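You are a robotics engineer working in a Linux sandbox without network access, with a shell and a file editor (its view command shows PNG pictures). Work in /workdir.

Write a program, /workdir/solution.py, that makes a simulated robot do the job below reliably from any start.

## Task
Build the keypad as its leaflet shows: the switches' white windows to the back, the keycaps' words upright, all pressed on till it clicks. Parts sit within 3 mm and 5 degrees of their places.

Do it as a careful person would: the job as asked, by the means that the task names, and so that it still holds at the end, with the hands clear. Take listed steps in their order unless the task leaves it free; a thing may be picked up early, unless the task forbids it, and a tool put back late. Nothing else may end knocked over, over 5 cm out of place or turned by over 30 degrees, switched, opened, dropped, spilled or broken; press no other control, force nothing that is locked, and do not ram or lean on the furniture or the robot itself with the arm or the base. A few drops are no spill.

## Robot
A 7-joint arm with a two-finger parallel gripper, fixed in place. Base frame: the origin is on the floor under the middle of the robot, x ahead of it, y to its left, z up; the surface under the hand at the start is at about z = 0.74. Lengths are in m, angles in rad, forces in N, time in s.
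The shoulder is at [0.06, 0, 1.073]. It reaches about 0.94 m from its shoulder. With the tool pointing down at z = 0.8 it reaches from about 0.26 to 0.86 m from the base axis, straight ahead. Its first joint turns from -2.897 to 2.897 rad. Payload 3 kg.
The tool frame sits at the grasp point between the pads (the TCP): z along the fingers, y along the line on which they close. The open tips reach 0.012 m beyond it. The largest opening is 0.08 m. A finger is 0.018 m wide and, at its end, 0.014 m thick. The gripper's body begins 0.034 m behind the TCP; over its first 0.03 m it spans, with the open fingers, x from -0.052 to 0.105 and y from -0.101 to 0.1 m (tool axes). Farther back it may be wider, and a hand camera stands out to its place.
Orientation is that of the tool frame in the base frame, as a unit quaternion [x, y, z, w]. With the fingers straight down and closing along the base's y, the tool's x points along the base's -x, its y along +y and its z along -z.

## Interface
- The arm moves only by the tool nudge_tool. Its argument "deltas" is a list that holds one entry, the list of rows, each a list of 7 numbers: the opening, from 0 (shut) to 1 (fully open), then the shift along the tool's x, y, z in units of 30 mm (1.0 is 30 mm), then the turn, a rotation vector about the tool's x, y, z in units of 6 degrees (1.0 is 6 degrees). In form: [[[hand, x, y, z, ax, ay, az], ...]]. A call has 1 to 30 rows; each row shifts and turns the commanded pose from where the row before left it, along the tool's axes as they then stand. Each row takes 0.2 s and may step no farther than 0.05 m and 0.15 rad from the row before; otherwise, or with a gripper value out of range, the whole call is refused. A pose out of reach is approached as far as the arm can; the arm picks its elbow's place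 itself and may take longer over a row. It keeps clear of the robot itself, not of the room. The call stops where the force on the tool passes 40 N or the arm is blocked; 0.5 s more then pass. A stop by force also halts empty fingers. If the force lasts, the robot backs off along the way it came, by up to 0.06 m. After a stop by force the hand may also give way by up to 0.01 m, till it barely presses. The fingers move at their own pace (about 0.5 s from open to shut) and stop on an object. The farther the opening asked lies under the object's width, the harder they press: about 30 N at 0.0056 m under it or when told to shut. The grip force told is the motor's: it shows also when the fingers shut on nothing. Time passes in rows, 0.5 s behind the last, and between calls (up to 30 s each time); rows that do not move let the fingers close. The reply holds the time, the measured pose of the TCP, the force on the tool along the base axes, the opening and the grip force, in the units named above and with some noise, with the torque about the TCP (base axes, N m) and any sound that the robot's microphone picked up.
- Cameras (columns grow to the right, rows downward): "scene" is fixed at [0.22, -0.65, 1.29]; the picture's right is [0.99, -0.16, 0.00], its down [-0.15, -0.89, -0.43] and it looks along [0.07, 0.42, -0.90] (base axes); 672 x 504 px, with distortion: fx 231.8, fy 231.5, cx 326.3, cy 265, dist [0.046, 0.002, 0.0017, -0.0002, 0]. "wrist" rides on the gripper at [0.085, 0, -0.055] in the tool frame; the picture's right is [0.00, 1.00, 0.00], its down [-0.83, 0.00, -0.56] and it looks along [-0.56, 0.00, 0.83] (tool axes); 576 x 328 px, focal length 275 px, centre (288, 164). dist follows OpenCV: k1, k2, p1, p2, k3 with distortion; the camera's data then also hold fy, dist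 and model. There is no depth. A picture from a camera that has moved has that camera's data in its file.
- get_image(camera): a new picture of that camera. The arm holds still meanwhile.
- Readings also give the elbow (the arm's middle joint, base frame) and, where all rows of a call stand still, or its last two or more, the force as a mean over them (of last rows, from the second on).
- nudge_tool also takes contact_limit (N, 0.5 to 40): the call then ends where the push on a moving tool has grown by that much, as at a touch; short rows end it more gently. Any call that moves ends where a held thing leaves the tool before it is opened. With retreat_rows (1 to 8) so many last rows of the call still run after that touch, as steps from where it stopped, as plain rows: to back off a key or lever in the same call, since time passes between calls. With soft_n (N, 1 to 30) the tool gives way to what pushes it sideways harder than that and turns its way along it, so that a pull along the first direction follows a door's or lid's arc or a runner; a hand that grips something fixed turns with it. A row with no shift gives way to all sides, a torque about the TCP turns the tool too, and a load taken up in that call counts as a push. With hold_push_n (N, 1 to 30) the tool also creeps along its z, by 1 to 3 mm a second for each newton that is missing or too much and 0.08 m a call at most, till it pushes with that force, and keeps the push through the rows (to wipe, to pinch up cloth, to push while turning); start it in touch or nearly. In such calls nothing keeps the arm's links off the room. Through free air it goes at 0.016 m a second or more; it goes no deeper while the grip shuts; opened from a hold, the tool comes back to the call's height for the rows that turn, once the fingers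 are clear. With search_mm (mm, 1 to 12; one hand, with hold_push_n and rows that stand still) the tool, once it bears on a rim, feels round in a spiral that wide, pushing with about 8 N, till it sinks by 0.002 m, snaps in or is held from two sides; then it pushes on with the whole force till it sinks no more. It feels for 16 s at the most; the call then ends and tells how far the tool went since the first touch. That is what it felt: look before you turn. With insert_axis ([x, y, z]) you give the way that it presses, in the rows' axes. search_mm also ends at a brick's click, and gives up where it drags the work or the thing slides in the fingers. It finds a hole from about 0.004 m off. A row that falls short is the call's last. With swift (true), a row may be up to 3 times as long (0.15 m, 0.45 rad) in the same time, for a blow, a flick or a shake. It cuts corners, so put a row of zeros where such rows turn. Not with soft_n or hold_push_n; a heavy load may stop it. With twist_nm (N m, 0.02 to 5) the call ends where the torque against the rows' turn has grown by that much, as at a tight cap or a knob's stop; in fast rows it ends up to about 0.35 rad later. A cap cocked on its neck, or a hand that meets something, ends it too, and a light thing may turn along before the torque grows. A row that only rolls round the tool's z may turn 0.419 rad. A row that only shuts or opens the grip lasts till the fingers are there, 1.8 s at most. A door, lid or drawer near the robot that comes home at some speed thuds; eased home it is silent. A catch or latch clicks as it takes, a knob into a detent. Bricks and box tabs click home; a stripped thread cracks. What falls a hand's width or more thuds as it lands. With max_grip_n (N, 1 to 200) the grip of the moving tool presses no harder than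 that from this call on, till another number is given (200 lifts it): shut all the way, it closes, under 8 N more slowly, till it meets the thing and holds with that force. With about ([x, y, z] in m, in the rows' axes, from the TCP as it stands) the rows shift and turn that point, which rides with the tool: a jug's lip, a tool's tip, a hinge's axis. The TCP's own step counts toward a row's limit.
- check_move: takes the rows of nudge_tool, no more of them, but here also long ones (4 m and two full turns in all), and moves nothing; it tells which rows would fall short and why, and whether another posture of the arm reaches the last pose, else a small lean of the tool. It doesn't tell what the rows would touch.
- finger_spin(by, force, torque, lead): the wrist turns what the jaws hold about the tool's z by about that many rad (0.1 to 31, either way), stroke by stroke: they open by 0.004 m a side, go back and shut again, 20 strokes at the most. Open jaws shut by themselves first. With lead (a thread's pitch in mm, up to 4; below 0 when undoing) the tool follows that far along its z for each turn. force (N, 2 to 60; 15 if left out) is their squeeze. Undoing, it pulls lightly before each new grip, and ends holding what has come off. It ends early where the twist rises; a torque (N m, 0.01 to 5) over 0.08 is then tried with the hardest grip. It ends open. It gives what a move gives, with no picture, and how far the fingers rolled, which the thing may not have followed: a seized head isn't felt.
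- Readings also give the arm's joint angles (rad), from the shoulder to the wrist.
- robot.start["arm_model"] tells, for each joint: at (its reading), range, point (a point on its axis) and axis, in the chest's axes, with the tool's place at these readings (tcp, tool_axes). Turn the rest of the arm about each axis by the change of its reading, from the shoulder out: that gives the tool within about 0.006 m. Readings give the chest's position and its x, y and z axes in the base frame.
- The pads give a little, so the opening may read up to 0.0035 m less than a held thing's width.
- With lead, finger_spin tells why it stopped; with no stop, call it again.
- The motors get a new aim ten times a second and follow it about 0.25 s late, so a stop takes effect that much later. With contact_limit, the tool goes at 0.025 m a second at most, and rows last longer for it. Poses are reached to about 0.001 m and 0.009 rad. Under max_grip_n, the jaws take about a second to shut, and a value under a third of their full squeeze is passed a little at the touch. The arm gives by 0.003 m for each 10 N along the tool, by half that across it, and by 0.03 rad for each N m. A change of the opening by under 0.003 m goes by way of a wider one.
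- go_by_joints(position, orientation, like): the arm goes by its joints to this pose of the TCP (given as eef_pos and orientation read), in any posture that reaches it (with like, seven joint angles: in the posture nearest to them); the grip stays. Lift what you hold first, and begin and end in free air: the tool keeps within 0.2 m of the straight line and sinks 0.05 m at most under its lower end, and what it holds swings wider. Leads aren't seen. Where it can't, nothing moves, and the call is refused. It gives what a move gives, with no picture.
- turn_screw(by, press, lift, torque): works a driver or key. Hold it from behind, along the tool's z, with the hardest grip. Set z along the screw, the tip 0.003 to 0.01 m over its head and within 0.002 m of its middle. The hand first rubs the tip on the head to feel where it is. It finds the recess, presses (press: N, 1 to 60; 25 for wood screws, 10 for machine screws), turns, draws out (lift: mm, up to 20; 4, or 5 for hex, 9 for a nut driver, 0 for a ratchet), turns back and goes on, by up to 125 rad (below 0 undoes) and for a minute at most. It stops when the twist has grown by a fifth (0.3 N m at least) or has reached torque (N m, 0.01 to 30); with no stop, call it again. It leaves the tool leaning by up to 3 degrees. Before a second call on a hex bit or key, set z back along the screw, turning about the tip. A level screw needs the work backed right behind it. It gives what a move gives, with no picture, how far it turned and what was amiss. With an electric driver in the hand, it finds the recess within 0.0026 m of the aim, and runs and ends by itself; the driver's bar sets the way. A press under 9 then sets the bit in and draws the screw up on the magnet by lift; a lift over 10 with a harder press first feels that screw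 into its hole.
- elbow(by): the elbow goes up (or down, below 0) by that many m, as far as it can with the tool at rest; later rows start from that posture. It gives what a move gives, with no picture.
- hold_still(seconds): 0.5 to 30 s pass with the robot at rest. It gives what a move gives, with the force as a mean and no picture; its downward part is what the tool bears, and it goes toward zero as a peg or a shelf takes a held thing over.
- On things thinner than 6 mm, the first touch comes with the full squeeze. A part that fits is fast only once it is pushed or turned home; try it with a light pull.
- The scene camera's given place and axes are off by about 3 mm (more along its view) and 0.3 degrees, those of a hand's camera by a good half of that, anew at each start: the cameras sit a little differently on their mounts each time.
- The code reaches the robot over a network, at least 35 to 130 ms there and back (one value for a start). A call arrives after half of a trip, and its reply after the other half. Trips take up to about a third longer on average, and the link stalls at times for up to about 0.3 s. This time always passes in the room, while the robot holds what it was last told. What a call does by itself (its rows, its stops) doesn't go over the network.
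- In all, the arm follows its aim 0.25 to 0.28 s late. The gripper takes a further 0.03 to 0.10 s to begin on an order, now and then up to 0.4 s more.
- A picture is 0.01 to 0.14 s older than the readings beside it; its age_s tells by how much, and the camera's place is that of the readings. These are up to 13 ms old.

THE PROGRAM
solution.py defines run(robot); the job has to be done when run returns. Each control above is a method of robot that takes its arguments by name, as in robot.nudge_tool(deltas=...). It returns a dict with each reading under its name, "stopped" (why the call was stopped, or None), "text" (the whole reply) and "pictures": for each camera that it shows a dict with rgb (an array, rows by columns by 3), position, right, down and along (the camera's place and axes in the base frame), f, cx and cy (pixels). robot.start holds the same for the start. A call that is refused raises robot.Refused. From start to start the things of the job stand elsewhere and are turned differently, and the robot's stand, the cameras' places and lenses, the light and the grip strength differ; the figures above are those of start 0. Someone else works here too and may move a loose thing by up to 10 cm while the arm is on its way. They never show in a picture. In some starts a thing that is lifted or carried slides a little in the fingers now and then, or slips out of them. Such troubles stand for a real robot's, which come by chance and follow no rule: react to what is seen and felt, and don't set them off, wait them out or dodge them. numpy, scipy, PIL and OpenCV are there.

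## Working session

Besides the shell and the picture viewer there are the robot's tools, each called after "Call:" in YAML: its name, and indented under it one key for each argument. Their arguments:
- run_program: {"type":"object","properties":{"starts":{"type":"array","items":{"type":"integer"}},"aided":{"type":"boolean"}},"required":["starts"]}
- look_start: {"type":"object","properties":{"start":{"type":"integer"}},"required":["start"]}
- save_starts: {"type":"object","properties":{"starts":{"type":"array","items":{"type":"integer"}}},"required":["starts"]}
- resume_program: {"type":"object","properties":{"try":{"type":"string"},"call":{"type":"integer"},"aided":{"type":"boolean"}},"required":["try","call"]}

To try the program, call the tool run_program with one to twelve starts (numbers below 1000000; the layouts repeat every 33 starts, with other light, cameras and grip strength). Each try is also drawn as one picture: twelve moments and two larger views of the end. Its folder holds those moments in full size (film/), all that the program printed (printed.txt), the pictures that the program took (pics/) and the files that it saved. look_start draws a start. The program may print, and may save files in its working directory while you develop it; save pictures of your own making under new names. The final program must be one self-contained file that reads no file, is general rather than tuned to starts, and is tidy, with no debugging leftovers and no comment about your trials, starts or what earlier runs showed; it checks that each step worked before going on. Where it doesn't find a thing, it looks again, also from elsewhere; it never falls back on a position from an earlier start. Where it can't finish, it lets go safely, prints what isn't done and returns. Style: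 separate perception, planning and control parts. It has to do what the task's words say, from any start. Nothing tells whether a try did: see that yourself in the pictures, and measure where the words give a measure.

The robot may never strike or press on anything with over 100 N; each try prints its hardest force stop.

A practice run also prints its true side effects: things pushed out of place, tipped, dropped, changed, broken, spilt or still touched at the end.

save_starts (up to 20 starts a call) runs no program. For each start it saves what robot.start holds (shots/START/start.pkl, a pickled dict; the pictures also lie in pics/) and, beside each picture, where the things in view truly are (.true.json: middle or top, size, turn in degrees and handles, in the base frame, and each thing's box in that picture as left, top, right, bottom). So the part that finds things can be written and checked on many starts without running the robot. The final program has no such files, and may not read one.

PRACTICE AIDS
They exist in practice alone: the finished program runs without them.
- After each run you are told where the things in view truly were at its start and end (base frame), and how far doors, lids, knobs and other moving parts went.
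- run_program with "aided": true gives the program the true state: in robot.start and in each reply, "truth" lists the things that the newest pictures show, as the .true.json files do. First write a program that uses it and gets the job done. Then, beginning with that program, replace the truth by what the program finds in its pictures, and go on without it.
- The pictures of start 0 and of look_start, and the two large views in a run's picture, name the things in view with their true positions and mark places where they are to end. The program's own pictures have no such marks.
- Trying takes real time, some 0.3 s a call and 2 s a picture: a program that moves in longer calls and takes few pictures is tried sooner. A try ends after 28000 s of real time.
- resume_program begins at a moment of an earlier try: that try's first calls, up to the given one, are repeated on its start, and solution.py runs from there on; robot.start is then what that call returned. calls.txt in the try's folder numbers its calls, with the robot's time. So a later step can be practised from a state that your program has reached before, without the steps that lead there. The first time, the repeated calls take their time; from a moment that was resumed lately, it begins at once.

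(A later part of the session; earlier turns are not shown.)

View /tmp/all0.png

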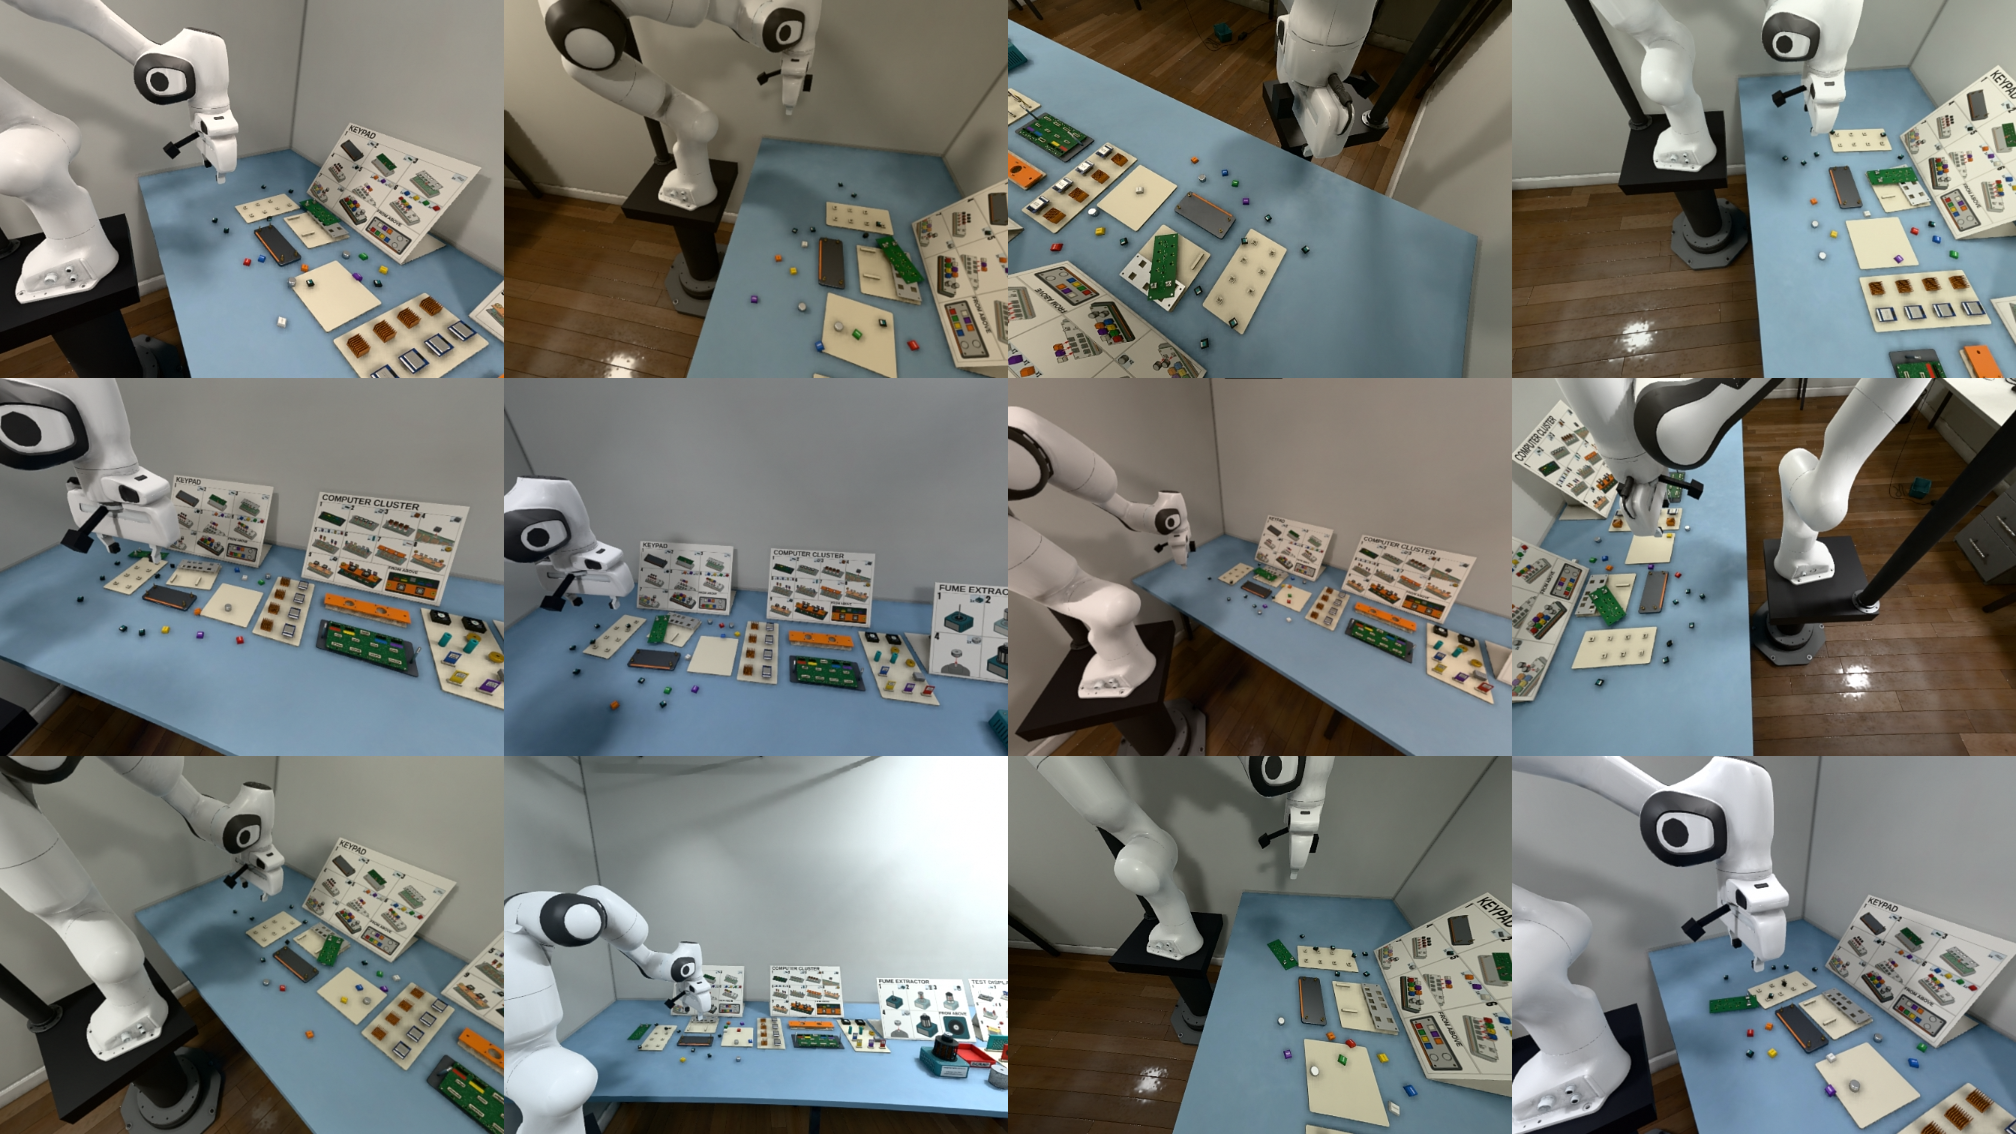

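View /tmp/all1.png

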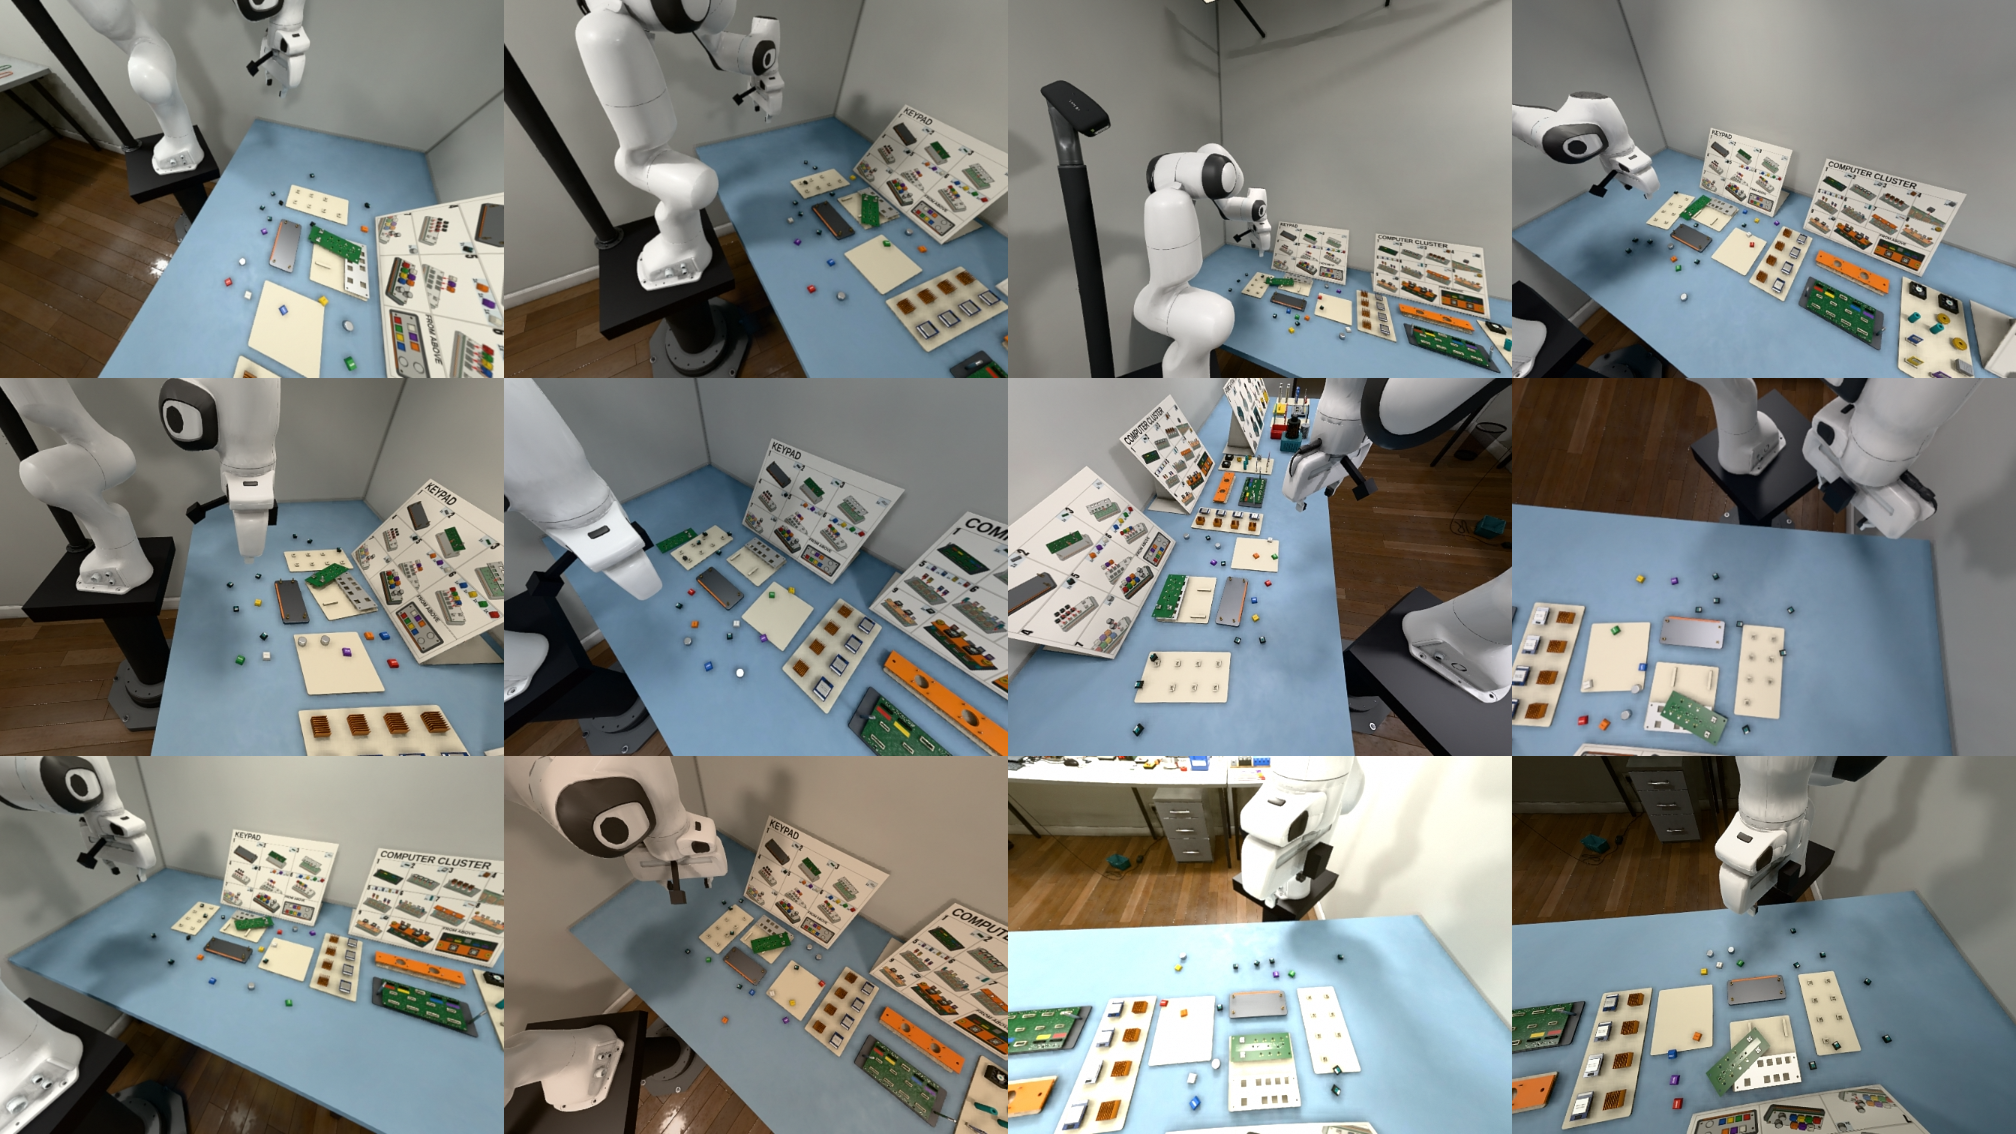

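```bash
mkdir -p /workdir/dev && cd /workdir && cat > dev/lib0.py <<'E'
import numpy as np, cv2, pickle, time
from scipy.spatial.transform import Rotation as Rot
CAM_P=np.array([0.085,0,-0.055]); 
def down(yaw):
    """tool pointing down, camera looking along world heading yaw"""
    c,s=np.cos(yaw),np.sin(yaw)
    return np.array([[-c,-s,0],[-s,c,0],[0,0,-1.]]).T
class Arm:
    def __init__(s,robot):
        s.r=robot; s.upd(robot.start); s.p=s.mp.copy(); s.R=s.mR.copy(); s.hand=1.0; s.n=0
    def upd(s,rep):
        s.rep=rep; s.mp=np.array(rep['eef_pos']); s.mR=Rot.from_quat(rep['orientation']).as_matrix()
    def rows(s,p,R,step=0.04,ang=0.13,hand=None,n=None):
        rv=Rot.from_matrix(s.R.T@R).as_rotvec()
        if n is None: n=int(max(1,np.ceil(np.linalg.norm(p-s.p)/step),np.ceil(np.linalg.norm(rv)/ang)))
        out=[]; Rc=s.R.copy(); d=(p-s.p)/n
        for i in range(n):
            out.append([s.hand,*(Rc.T@d/0.03),*(rv/n/np.radians(6))]); Rc=Rc@Rot.from_rotvec(rv/n).as_matrix()
        return [[float(x) for x in r] for r in out]
    def go(s,p,R=None,step=0.04,hand=None,**kw):
        p=np.array(p,float); R=s.R if R is None else R
        if hand is not None: s.hand=hand
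        rows=s.rows(p,R,step)
        for i in range(0,len(rows),30):
            rep=s.r.nudge_tool(deltas=[rows[i:i+30]],**kw); s.upd(rep)
            if rep['stopped']: print('STOP',rep['stopped']); break
        s.p=p; s.R=R
        err=np.linalg.norm(s.mp-p)
        if rep['stopped'] or err>0.003:
            print('off',err,s.mp); s.p=s.mp.copy(); s.R=s.mR.copy()
        return rep
    def pic(s,name=None,cam='wrist'):
        rep=s.r.get_image(camera=cam); s.upd(rep); pic=rep['pictures'][cam]
        if name: pickle.dump(rep,open(name+'.pkl','wb'))
        return pic
def look(target,dist,yaw,pitch):
    """camera at dist from target, heading yaw, pitch below the horizontal"""
    a=np.array([np.cos(yaw)*np.cos(pitch),np.sin(yaw)*np.cos(pitch),-np.sin(pitch)])
    R=down(yaw)@Rot.from_rotvec([0,1,0]).as_matrix() if False else down(yaw)
    y=R[:,1]
    a0=R@np.array([-0.5629,0,0.8265])
    ang=np.arctan2(np.cross(a0,a)@y,a0@a)
    R=Rot.from_rotvec(y*ang).as_matrix()@R
    c=np.array(target)-a*dist
    return c-R@CAM_P,R
E
cat > solution.py <<'E'
import sys,os
sys.path.insert(0,'/workdir/dev')
from lib0 import *
def run(robot):
    print(os.getcwd(), os.cpu_count())
    a=Arm(robot)
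    rep=a.go(a.p+[0,0,0.03]); print(rep['text']); print(rep.keys(), rep['pictures'].keys())
    for i,(t,d,pitch) in enumerate([((0.88,-0.054,0.86),0.35,40),((0.88,0.02,0.92),0.2,35),((0.88,-0.054,0.92),0.2,35),((0.88,-0.13,0.92),0.2,35),
                    ((0.86,0.02,0.83),0.2,40),((0.86,-0.054,0.83),0.2,40),((0.86,-0.13,0.83),0.2,40)]):
        p,R=look(t,d,0,np.radians(pitch)); print(p)
        a.go(p,R); a.pic()
    for t,d,pitch in [((0.60,-0.054,0.75),0.35,80),((0.58,-0.054,0.75),0.17,80),((0.72,-0.054,0.75),0.2,80),((0.62,0.1,0.75),0.2,80),((0.62,-0.2,0.75),0.2,80)]:
        p,R=look(t,d,0,np.radians(pitch)); print(p)
        a.go(p,R); a.pic()
E
```

```text
(no output)
```

Call:
run_program:
  starts: [25]

```text
start 25: the program crashed; ended at 4 s after 3 calls; force stops 0; side effects: none; picture: runs/005_start25/film.png
truly, at the start (base frame, m): keypad board middle [0.707, -0.074, 0.765], turned 49.0 degrees; switch plate middle [0.759, -0.054, 0.754], turned -90.0 degrees; key switch middle [0.669, 0.217, 0.749], turned 99.0 degrees; red keycap middle [0.352, -0.246, 0.745], turned 3.0 degrees; key switch middle [0.637, 0.051, 0.749], turned 7.0 degrees; green keycap middle [0.656, -0.209, 0.751], turned 153.0 degrees; key switch middle [0.575, 0.146, 0.754], turned -172.0 degrees; yellow keycap middle [0.777, 0.104, 0.745], turned -169.0 degrees; key switch middle [0.482, 0.066, 0.749], turned 97.0 degrees; blue keycap middle [0.454, -0.196, 0.745], turned -175.0 degrees; key switch middle [0.484, -0.087, 0.749], turned 45.0 degrees; white keycap middle [0.423, -0.001, 0.745], turned 91.0 degrees; key switch middle [0.471, 0.009, 0.749], turned -130.0 degrees; purple keycap middle [0.399, -0.091, 0.745], turned -154.0 degrees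; key switch middle [0.653, 0.267, 0.749], turned 143.0 degrees; orange keycap middle [0.747, -0.265, 0.745], turned 80.0 degrees
truly, at the end (base frame, m): keypad board middle [0.707, -0.074, 0.765], turned 49.0 degrees; switch plate middle [0.759, -0.054, 0.754], turned -90.0 degrees; key switch middle [0.669, 0.217, 0.749], turned 99.0 degrees; red keycap middle [0.352, -0.246, 0.745], turned 3.0 degrees; key switch middle [0.637, 0.051, 0.749], turned 7.0 degrees; green keycap middle [0.656, -0.209, 0.751], turned 153.0 degrees; key switch middle [0.575, 0.146, 0.754], turned -172.0 degrees; yellow keycap middle [0.777, 0.104, 0.745], turned -169.0 degrees; key switch middle [0.482, 0.066, 0.749], turned 97.0 degrees; blue keycap middle [0.454, -0.196, 0.745], turned -175.0 degrees; key switch middle [0.484, -0.087, 0.749], turned 45.0 degrees; white keycap middle [0.423, -0.001, 0.745], turned 91.0 degrees; key switch middle [0.471, 0.009, 0.749], turned -130.0 degrees; purple keycap middle [0.399, -0.091, 0.745], turned -154.0 degrees; key switch middle [0.653, 0.267, 0.749], turned 143.0 degrees; orange keycap middle [0.747, -0.265, 0.745], turned 80.0 degrees
/workdir/runs/005_start25 2
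clock: 0.9
eef_pos: [0.4457, 0.3017, 1.0351]
orientation: [0.0, 1.0, 0.0, 0.0]
force: [-0.2, 0.8, -0.3]
ft_torque: [0.03, 0.01, -0.02]
width: 0.0798
grip_force: 0.1
joint angles: [0.642, -0.131, 0.021, 2.318, 0.003, 0.953, 0.661]
elbow: [0.0897, 0.0239, 1.3961]
joints allow a turn about the tool's z of: [1.396, -4.363]
chest position: [0.0001, -0.0, 1.073]
chest axes: [[1.0, 0.0, 0.0], [0.0, 1.0, 0.0], [0.0, 0.0, 1.0]]
dict_keys(['stopped', 'text', 'clock', 'eef_pos', 'orientation', 'force', 'ft_torque', 'width', 'grip_force', 'joint angles', 'elbow', "joints allow a turn about the tool's z of", 'chest position', 'chest axes', 'pictures']) dict_keys([])
[ 0.70861851 -0.054       1.05510058]
Traceback (most recent call last):
  File "solution.py", line 11, in run
    a.go(p,R); a.pic()
               ~~~~~^^
  File "/workdir/dev/lib0.py", line 33, in pic
    rep=s.r.get_image(camera=cam); s.upd(rep); pic=rep['pictures'][cam]
                                   ~~~~~^^^^^
  File "/workdir/dev/lib0.py", line 12, in upd
    s.rep=rep; s.mp=np.array(rep['eef_pos']); s.mR=Rot.from_quat(rep['orientation']).as_matrix()
                             ~~~^^^^^^^^^^^
KeyError: 'eef_pos'
```

```bash
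cd /workdir && sed -i "s/rep=s.r.get_image(camera=cam); s.upd(rep); pic/rep=s.r.get_image(camera=cam); s.last=rep; pic/" dev/lib0.py && echo "    print(a.last['text'],a.last.keys())" >> solution.py
```

```text
(no output)
```

Call:
run_program:
  starts: [25]

```text
start 25: the program ran to its end; ended at 21 s after 25 calls; force stops 0; side effects: none; picture: runs/006_start25/film.png
truly, at the start (base frame, m): keypad board middle [0.707, -0.074, 0.765], turned 49.0 degrees; switch plate middle [0.759, -0.054, 0.754], turned -90.0 degrees; key switch middle [0.669, 0.217, 0.749], turned 99.0 degrees; red keycap middle [0.352, -0.246, 0.745], turned 3.0 degrees; key switch middle [0.637, 0.051, 0.749], turned 7.0 degrees; green keycap middle [0.656, -0.209, 0.751], turned 153.0 degrees; key switch middle [0.575, 0.146, 0.754], turned -172.0 degrees; yellow keycap middle [0.777, 0.104, 0.745], turned -169.0 degrees; key switch middle [0.482, 0.066, 0.749], turned 97.0 degrees; blue keycap middle [0.454, -0.196, 0.745], turned -175.0 degrees; key switch middle [0.484, -0.087, 0.749], turned 45.0 degrees; white keycap middle [0.423, -0.001, 0.745], turned 91.0 degrees; key switch middle [0.471, 0.009, 0.749], turned -130.0 degrees; purple keycap middle [0.399, -0.091, 0.745], turned -154.0 degrees; key switch middle [0.653, 0.267, 0.749], turned 143.0 degrees; orange keycap middle [0.747, -0.265, 0.745], turned 80.0 degrees
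truly, at the end (base frame, m): keypad board middle [0.707, -0.074, 0.765], turned 49.0 degrees; switch plate middle [0.759, -0.054, 0.754], turned -90.0 degrees; key switch middle [0.669, 0.217, 0.749], turned 99.0 degrees; red keycap middle [0.352, -0.246, 0.745], turned 3.0 degrees; key switch middle [0.637, 0.051, 0.749], turned 7.0 degrees; green keycap middle [0.656, -0.209, 0.751], turned 153.0 degrees; key switch middle [0.575, 0.146, 0.754], turned -172.0 degrees; yellow keycap middle [0.777, 0.104, 0.745], turned -169.0 degrees; key switch middle [0.482, 0.066, 0.749], turned 97.0 degrees; blue keycap middle [0.454, -0.196, 0.745], turned -175.0 degrees; key switch middle [0.484, -0.087, 0.749], turned 45.0 degrees; white keycap middle [0.423, -0.001, 0.745], turned 91.0 degrees; key switch middle [0.471, 0.009, 0.749], turned -130.0 degrees; purple keycap middle [0.399, -0.091, 0.745], turned -154.0 degrees; key switch middle [0.653, 0.267, 0.749], turned 143.0 degrees; orange keycap middle [0.747, -0.265, 0.745], turned 80.0 degrees
/workdir/runs/006_start25 2
clock: 0.8
eef_pos: [0.4451, 0.3018, 1.0347]
orientation: [0.0, 1.0, 0.0, 0.0]
force: [-0.3, 0.8, -0.7]
ft_torque: [0.03, 0.0, -0.02]
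width: 0.0798
grip_force: 0.1
joint angles: [0.642, -0.131, 0.021, 2.32, 0.003, 0.953, 0.661]
elbow: [0.0887, 0.0239, 1.3961]
joints allow a turn about the tool's z of: [1.396, -4.363]
chest position: [0.0001, -0.0, 1.073]
chest axes: [[1.0, 0.0, 0.0], [0.0, 1.0, 0.0], [0.0, 0.0, 1.0]]
dict_keys(['stopped', 'text', 'clock', 'eef_pos', 'orientation', 'force', 'ft_torque', 'width', 'grip_force', 'joint angles', 'elbow', "joints allow a turn about the tool's z of", 'chest position', 'chest axes', 'pictures']) dict_keys([])
[ 0.70861851 -0.054       1.05510058]
[0.81513934 0.02       1.01338481]
[ 0.81513934 -0.054       1.01338481]
[ 0.81513934 -0.13        1.01338481]
[0.80352518 0.02       0.92868243]
[ 0.80352518 -0.054       0.92868243]
[ 0.80352518 -0.13        0.92868243]
[ 0.59412239 -0.054       1.00961761]
[ 0.60537907 -0.054       0.83235221]
[ 0.74016962 -0.054       0.86189645]
[0.64016962 0.1        0.86189645]
[ 0.64016962 -0.2         0.86189645]
taken dict_keys(['stopped', 'text', 'taken', 'pictures'])
```

```bash
cd /workdir; ls -R runs/006*; cat runs/006*/calls.txt | cut -c1-200
```

```text
runs/006_start25:
calls.txt
film
film.png
pics
printed.txt
solution.py

runs/006_start25/film:
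00_0s.png
01_0s.png
02_5s.png
03_5s.png
04_5s.png
05_11s.png
06_11s.png
07_17s.png
08_17s.png
09_17s.png
10_21s.png
11_21s.png

runs/006_start25/pics:
000_scene.json
000_scene.png
000_wrist.json
000_wrist.png
003_wrist.json
003_wrist.png
006_wrist.json
006_wrist.png
008_wrist.json
008_wrist.png
010_wrist.json
010_wrist.png
012_wrist.json
012_wrist.png
015_wrist.json
015_wrist.png
017_wrist.json
017_wrist.png
019_wrist.json
019_wrist.png
021_wrist.json
021_wrist.png
024_wrist.json
024_wrist.png
026_wrist.json
026_wrist.png
028_wrist.json
028_wrist.png
1 0.8 s nudge_tool
2 3.8 s nudge_tool
3 3.9 s get_image
4 5.3 s nudge_tool
5 5.4 s get_image
6 6.4 s nudge_tool
7 6.5 s get_image
8 7.7 s nudge_tool
9 7.8 s get_image
10 9.4 s nudge_tool
11 9.5 s get_image
12 10.5 s nudge_tool
13 10.6 s get_image
14 11.6 s nudge_tool
15 11.7 s get_image
16 13.6 s nudge_tool
17 13.7 s get_image
18 15.3 s nudge_tool
19 15.4 s get_image
20 16.8 s nudge_tool
21 16.9 s get_image
22 18.7 s nudge_tool
23 18.8 s get_image
24 21.0 s nudge_tool
25 21.1 s get_image
```

```bash
cd /workdir; cat > dev/m.py <<'E'
import sys,cv2,numpy as np
# usage: m.py out cols scale files...
out,cols,sc=sys.argv[1],int(sys.argv[2]),float(sys.argv[3])
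ims=[]
for f in sys.argv[4:]:
    crop=None
    if '@' in f: f,c=f.split('@'); crop=[int(v) for v in c.split(',')]
    im=cv2.imread(f)
    if crop: im=im[crop[1]:crop[3],crop[0]:crop[2]]
    im=cv2.resize(im,None,fx=sc,fy=sc,interpolation=cv2.INTER_CUBIC if sc>1 else cv2.INTER_AREA)
    cv2.putText(im,f.split('/')[-1][:-4],(3,14),0,0.5,(0,0,255),1); ims.append(im)
H=max(i.shape[0] for i in ims); W=max(i.shape[1] for i in ims)
rows=(len(ims)+cols-1)//cols
g=np.zeros((rows*H,cols*W,3),np.uint8)
for k,i in enumerate(ims): g[k//cols*H:k//cols*H+i.shape[0],k%cols*W:k%cols*W+i.shape[1]]=i
cv2.imwrite(out,g)
E
cd runs/006_start25/pics; python3 ../../../dev/m.py /tmp/a.png 2 1.7 003_wrist.png 006_wrist.png 008_wrist.png 010_wrist.png;  python3 ../../../dev/m.py /tmp/b.png 2 1.7 012_wrist.png 015_wrist.png 017_wrist.png 019_wrist.png; python3 ../../../dev/m.py /tmp/c.png 2 1.7 021_wrist.png 024_wrist.png 026_wrist.png 028_wrist.png
```

```text
(no output)
```

View /tmp/a.png

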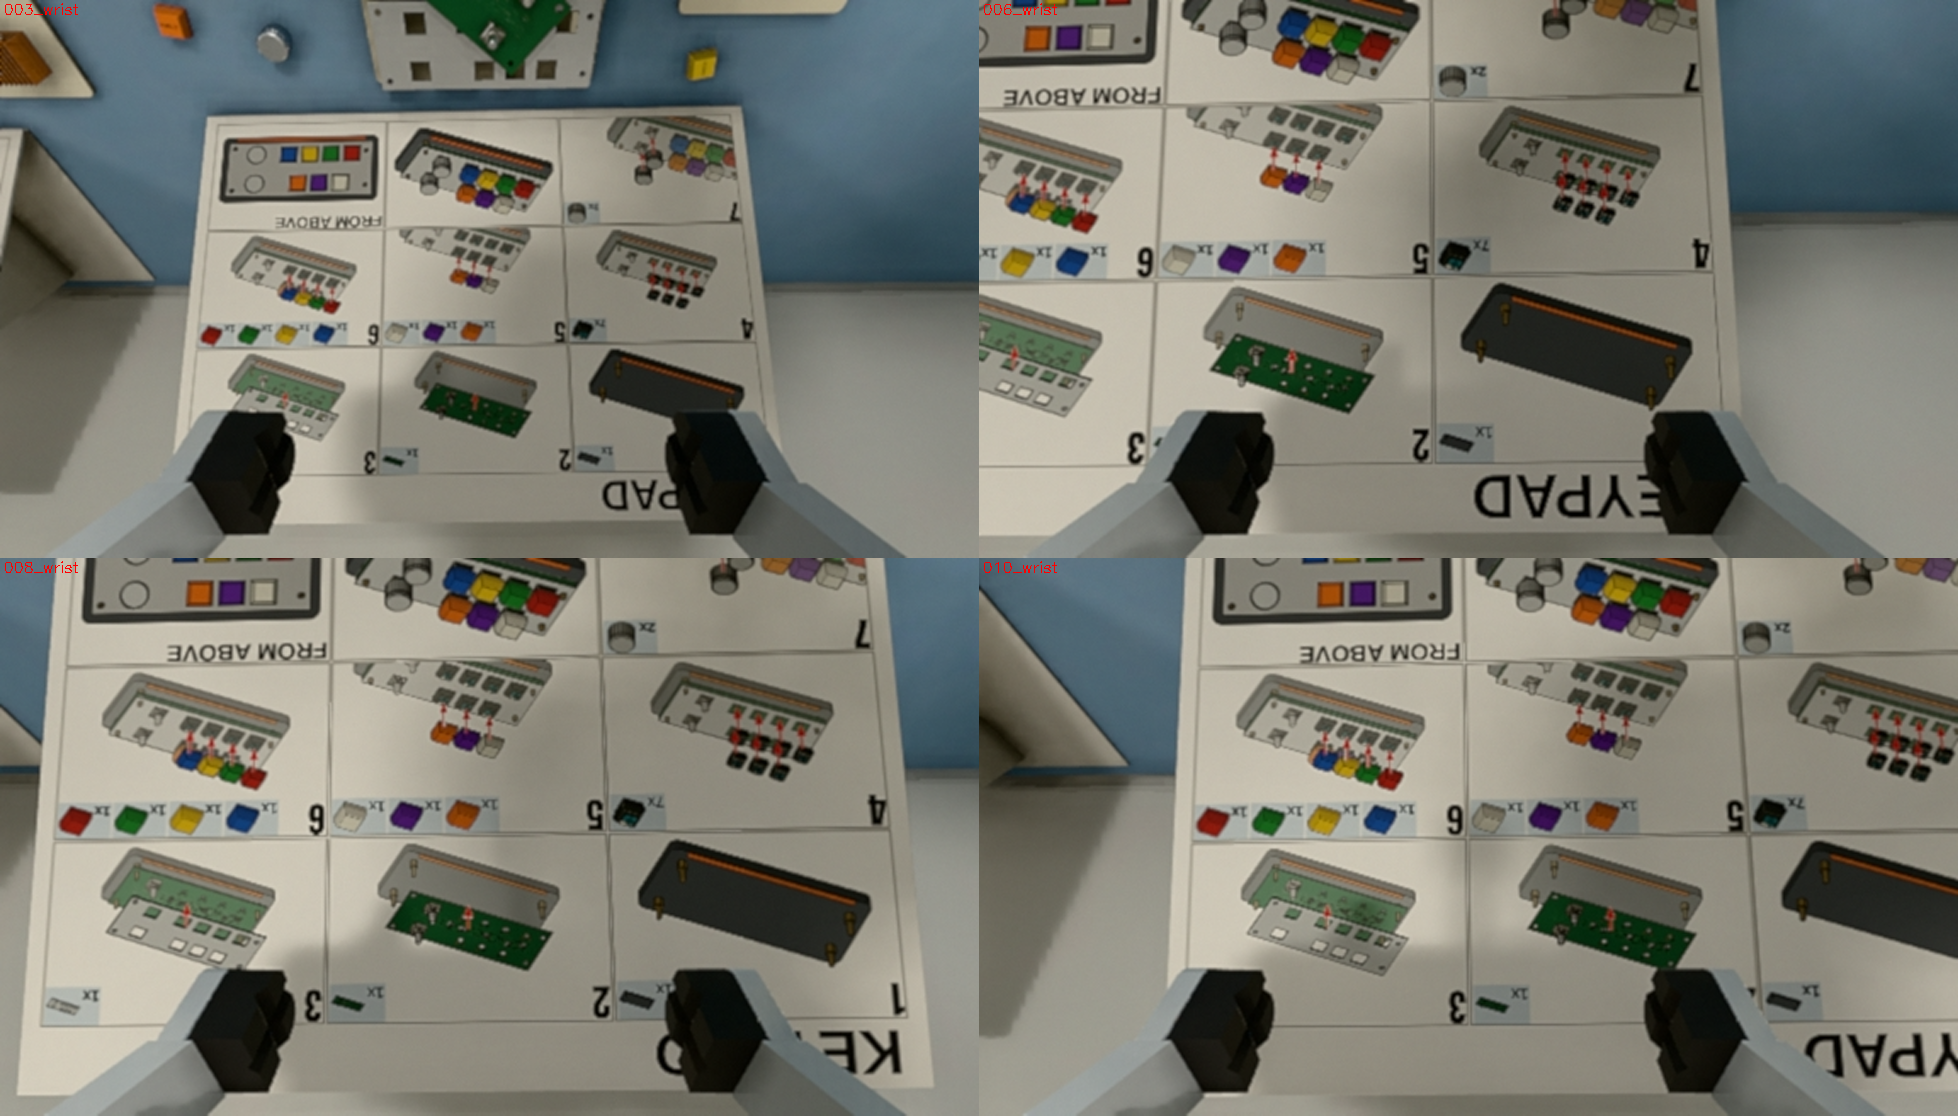

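View /tmp/b.png

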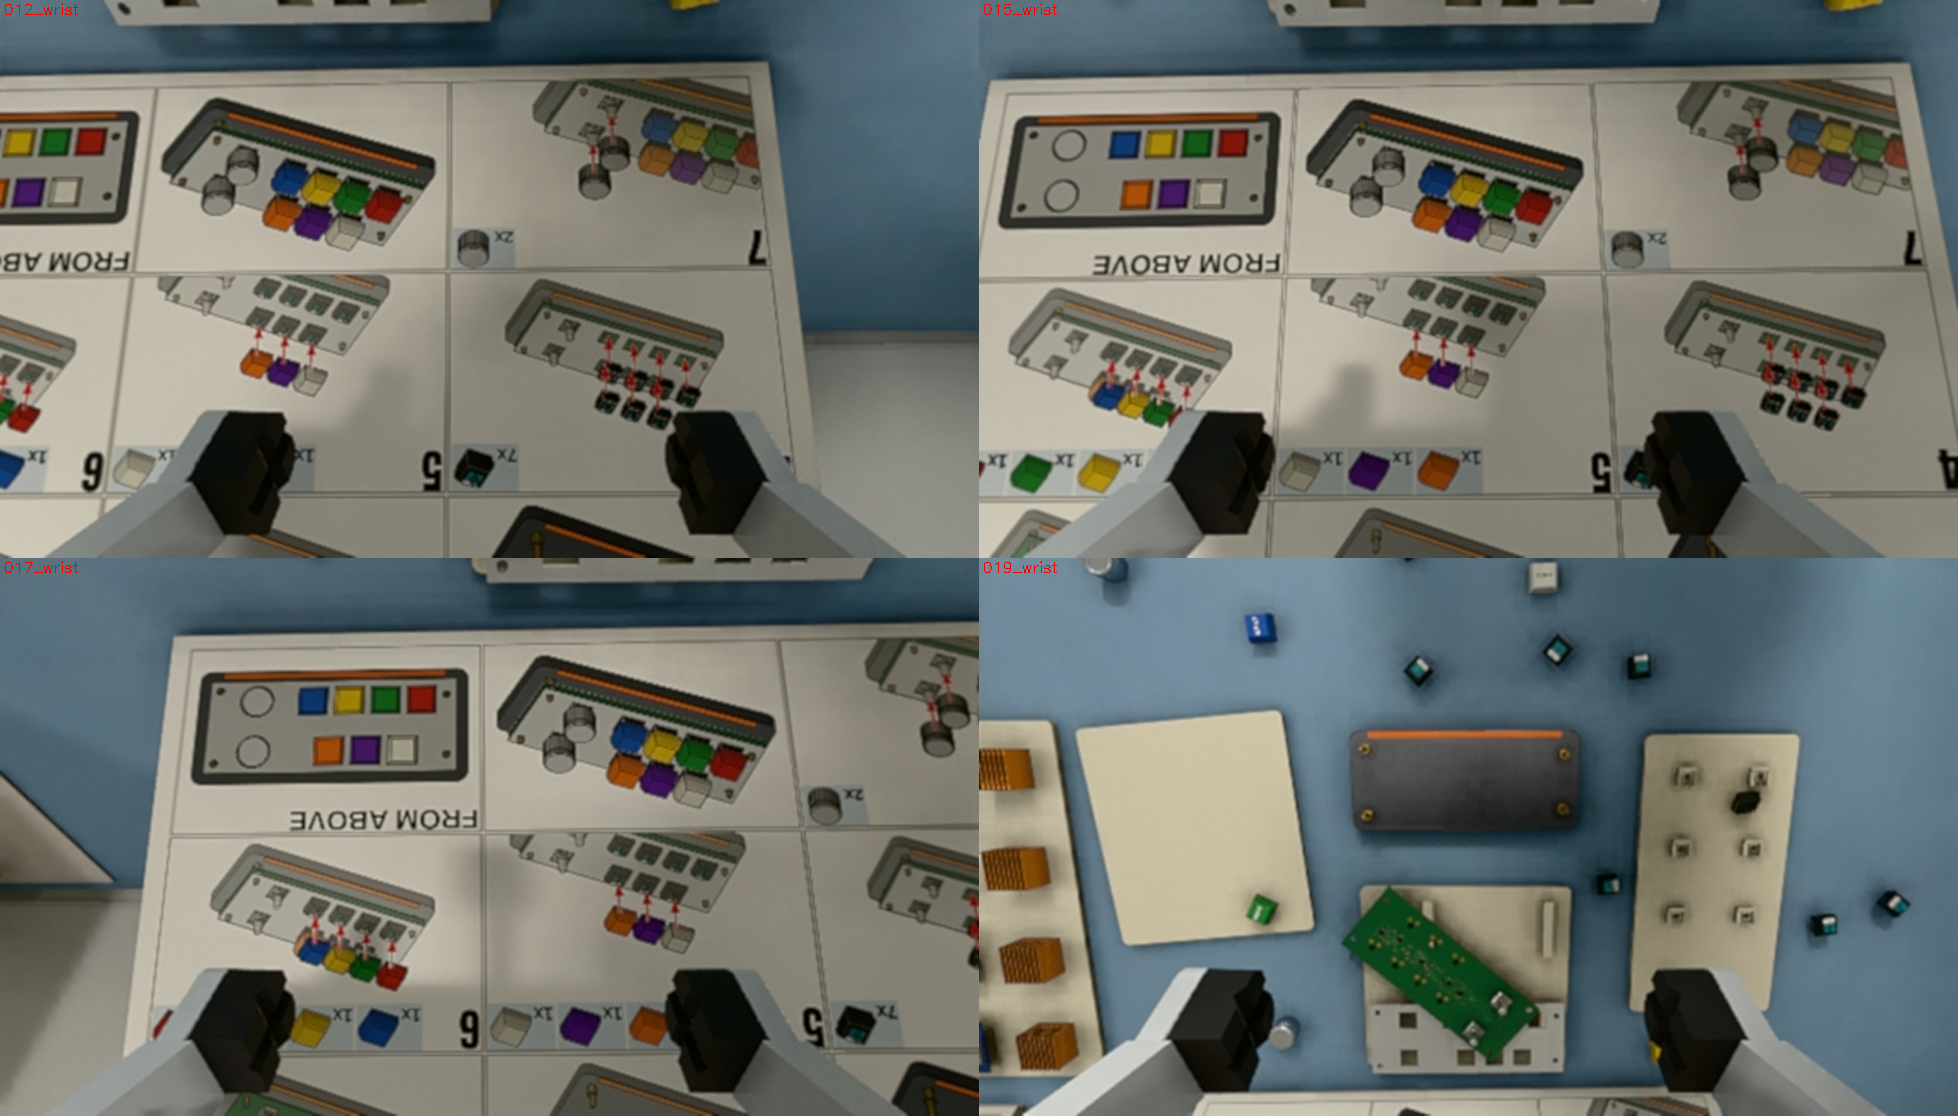

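View /tmp/c.png

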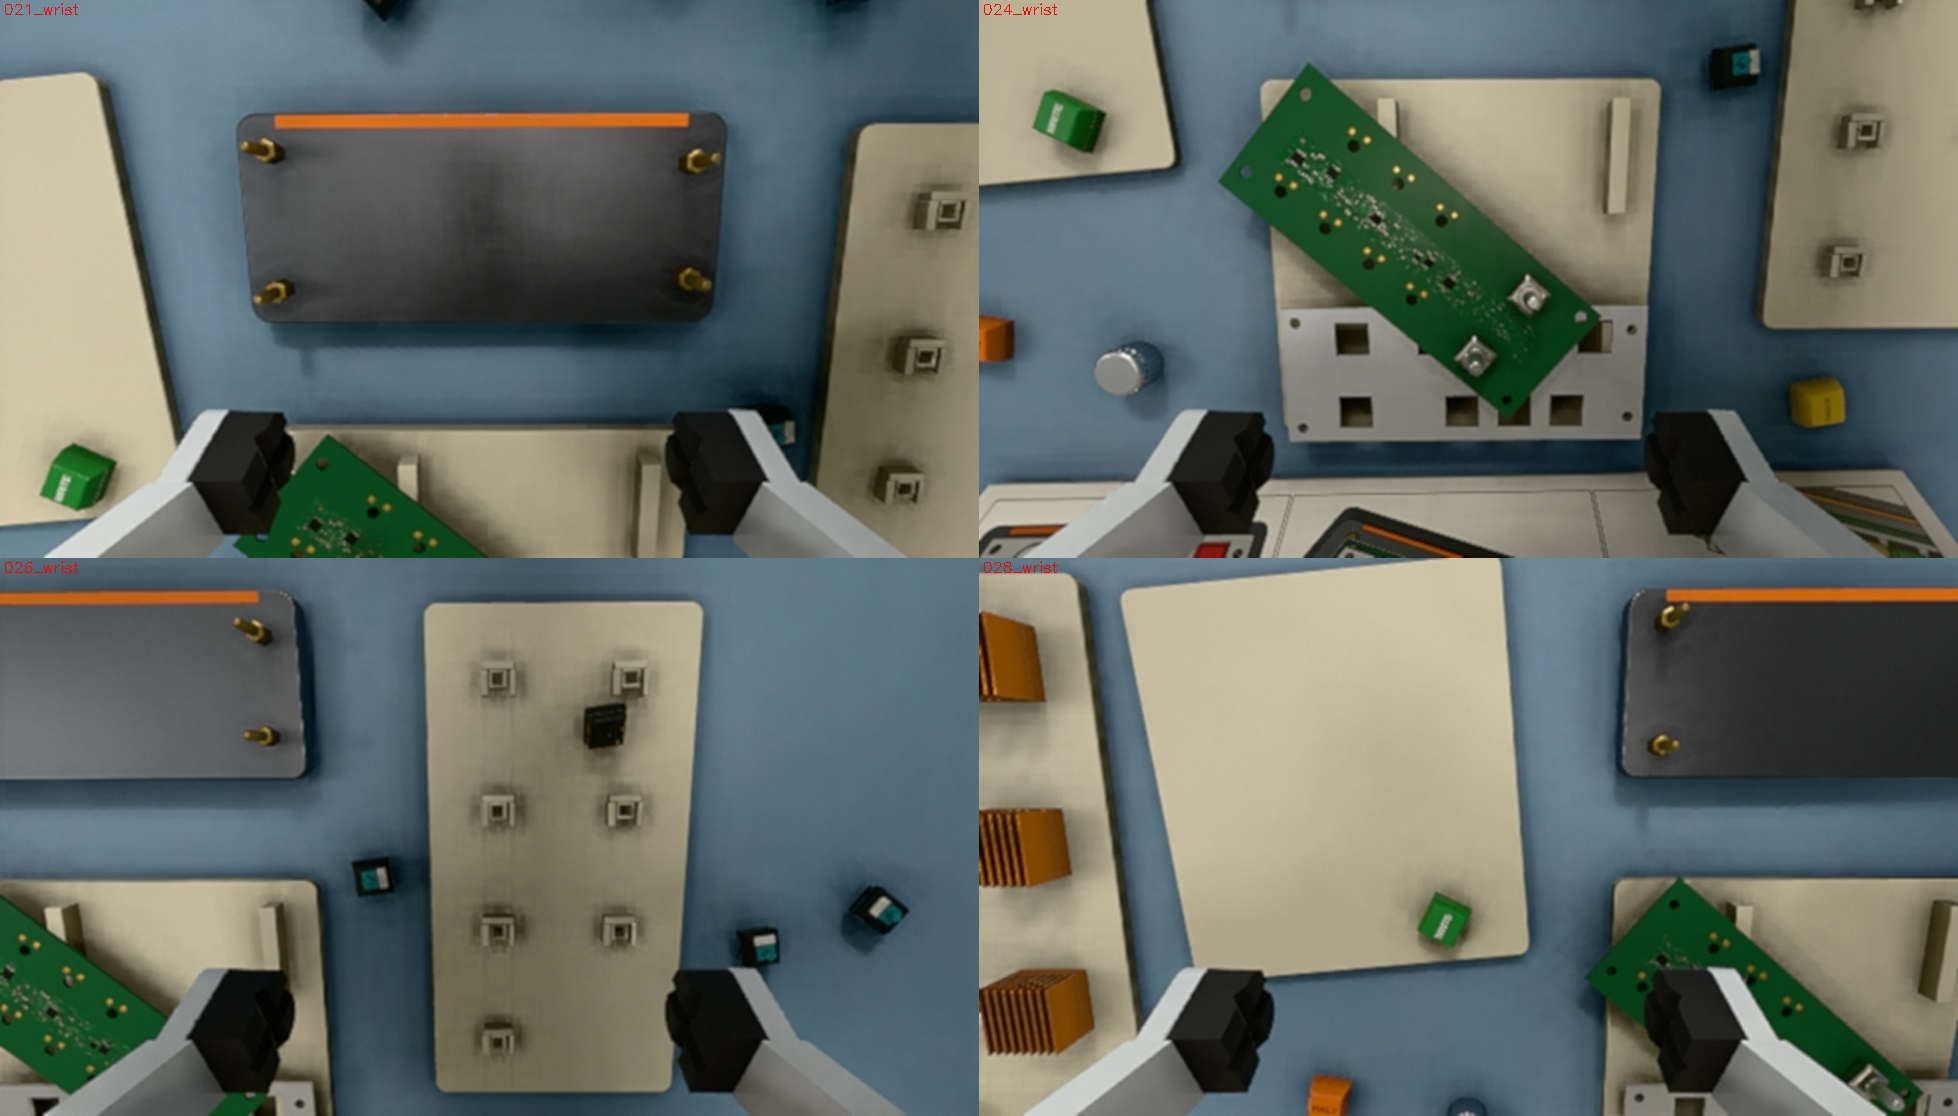

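View /workdir/runs/006_start25/film.png

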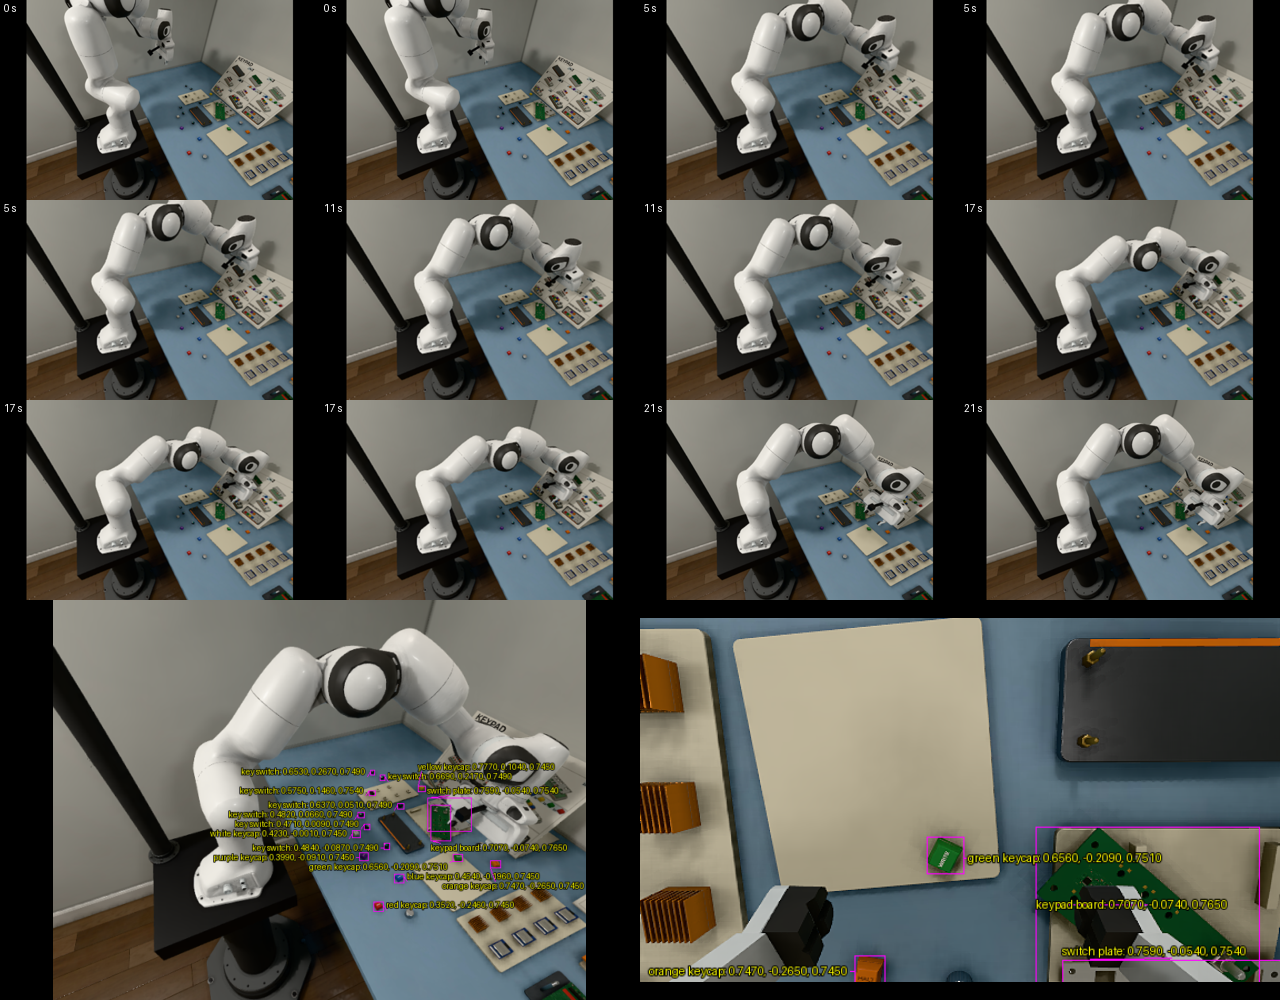

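```bash
cd /workdir; grep -ho '"name": "[a-z ]*"' shots/*/pics/*.true.json | sort | uniq -c; python3 dev/m.py /tmp/a.png 6 0.55 $(for s in $(seq 0 35); do echo shots/$s/pics/000_wrist.png; done)
cat > solution.py <<'E'
import sys,os
sys.path.insert(0,'/workdir/dev')
from lib0 import *
def run(robot):
    a=Arm(robot)
    log=[]
    def shot(name,t,d,yaw,pitch,safe=True):
        p,R=look(t,d,np.radians(yaw),np.radians(pitch))
        if p[2]<0.79: print('low',name,p)
        a.go(p,R); pic=a.pic(); log.append((name,pic,a.rep))
    a.go([0.5,0,0.95])
    for name,t in (('sw',(0.471,0.009,0.755)),('blue',(0.454,-0.196,0.755))):
        for yaw,pitch,d in ((-40,75,.15),(-85,56,.15),(-40,56,.15),(5,56,.15),(50,56,.15),(50,35,.15),(5,35,.15),(-40,35,.15),(-85,35,.15),(-85,20,.17),(-40,20,.17),(5,20,.17),(50,20,.17)):
            shot(name,t,d,yaw,pitch)
        a.go(a.p+[0,0,0.05])
    for yaw,pitch,d in ((0,88,.17),(-80,88,.17),(80,88,.17),(80,56,.17),(0,56,.17),(-80,56,.17),(-80,30,.2),(-40,30,.2),(0,30,.2),(40,30,.2),(80,30,.2),(0,18,.2)):
        shot('base',(0.57,-0.054,0.76),d,yaw,pitch)
    a.go(a.p+[0,0,0.05])
    for yaw,pitch,d in ((0,80,.19),(0,56,.19),(40,56,.19),(-40,56,.19),(-40,30,.2),(0,30,.2),(40,30,.2)):
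        shot('board',(0.70,-0.07,0.76),d,yaw,pitch)
    a.go(a.p+[0,0,0.05])
    for yaw,pitch,d in ((0,80,.16),(0,56,.15),(40,56,.15),(-40,56,.15),(-40,30,.16),(0,30,.16),(40,30,.16),(80,30,.16)):
        shot('sw2',(0.575,0.146,0.755),d,yaw,pitch)
    pickle.dump(log,open('log.pkl','wb'))
E
```

```text
     76 "name": "blue keycap"
     76 "name": "green keycap"
    518 "name": "key switch"
     76 "name": "keypad board"
     14 "name": "knurled knob"
     76 "name": "orange keycap"
     76 "name": "purple keycap"
     76 "name": "red keycap"
     76 "name": "switch plate"
     76 "name": "white keycap"
     76 "name": "yellow keycap"
```

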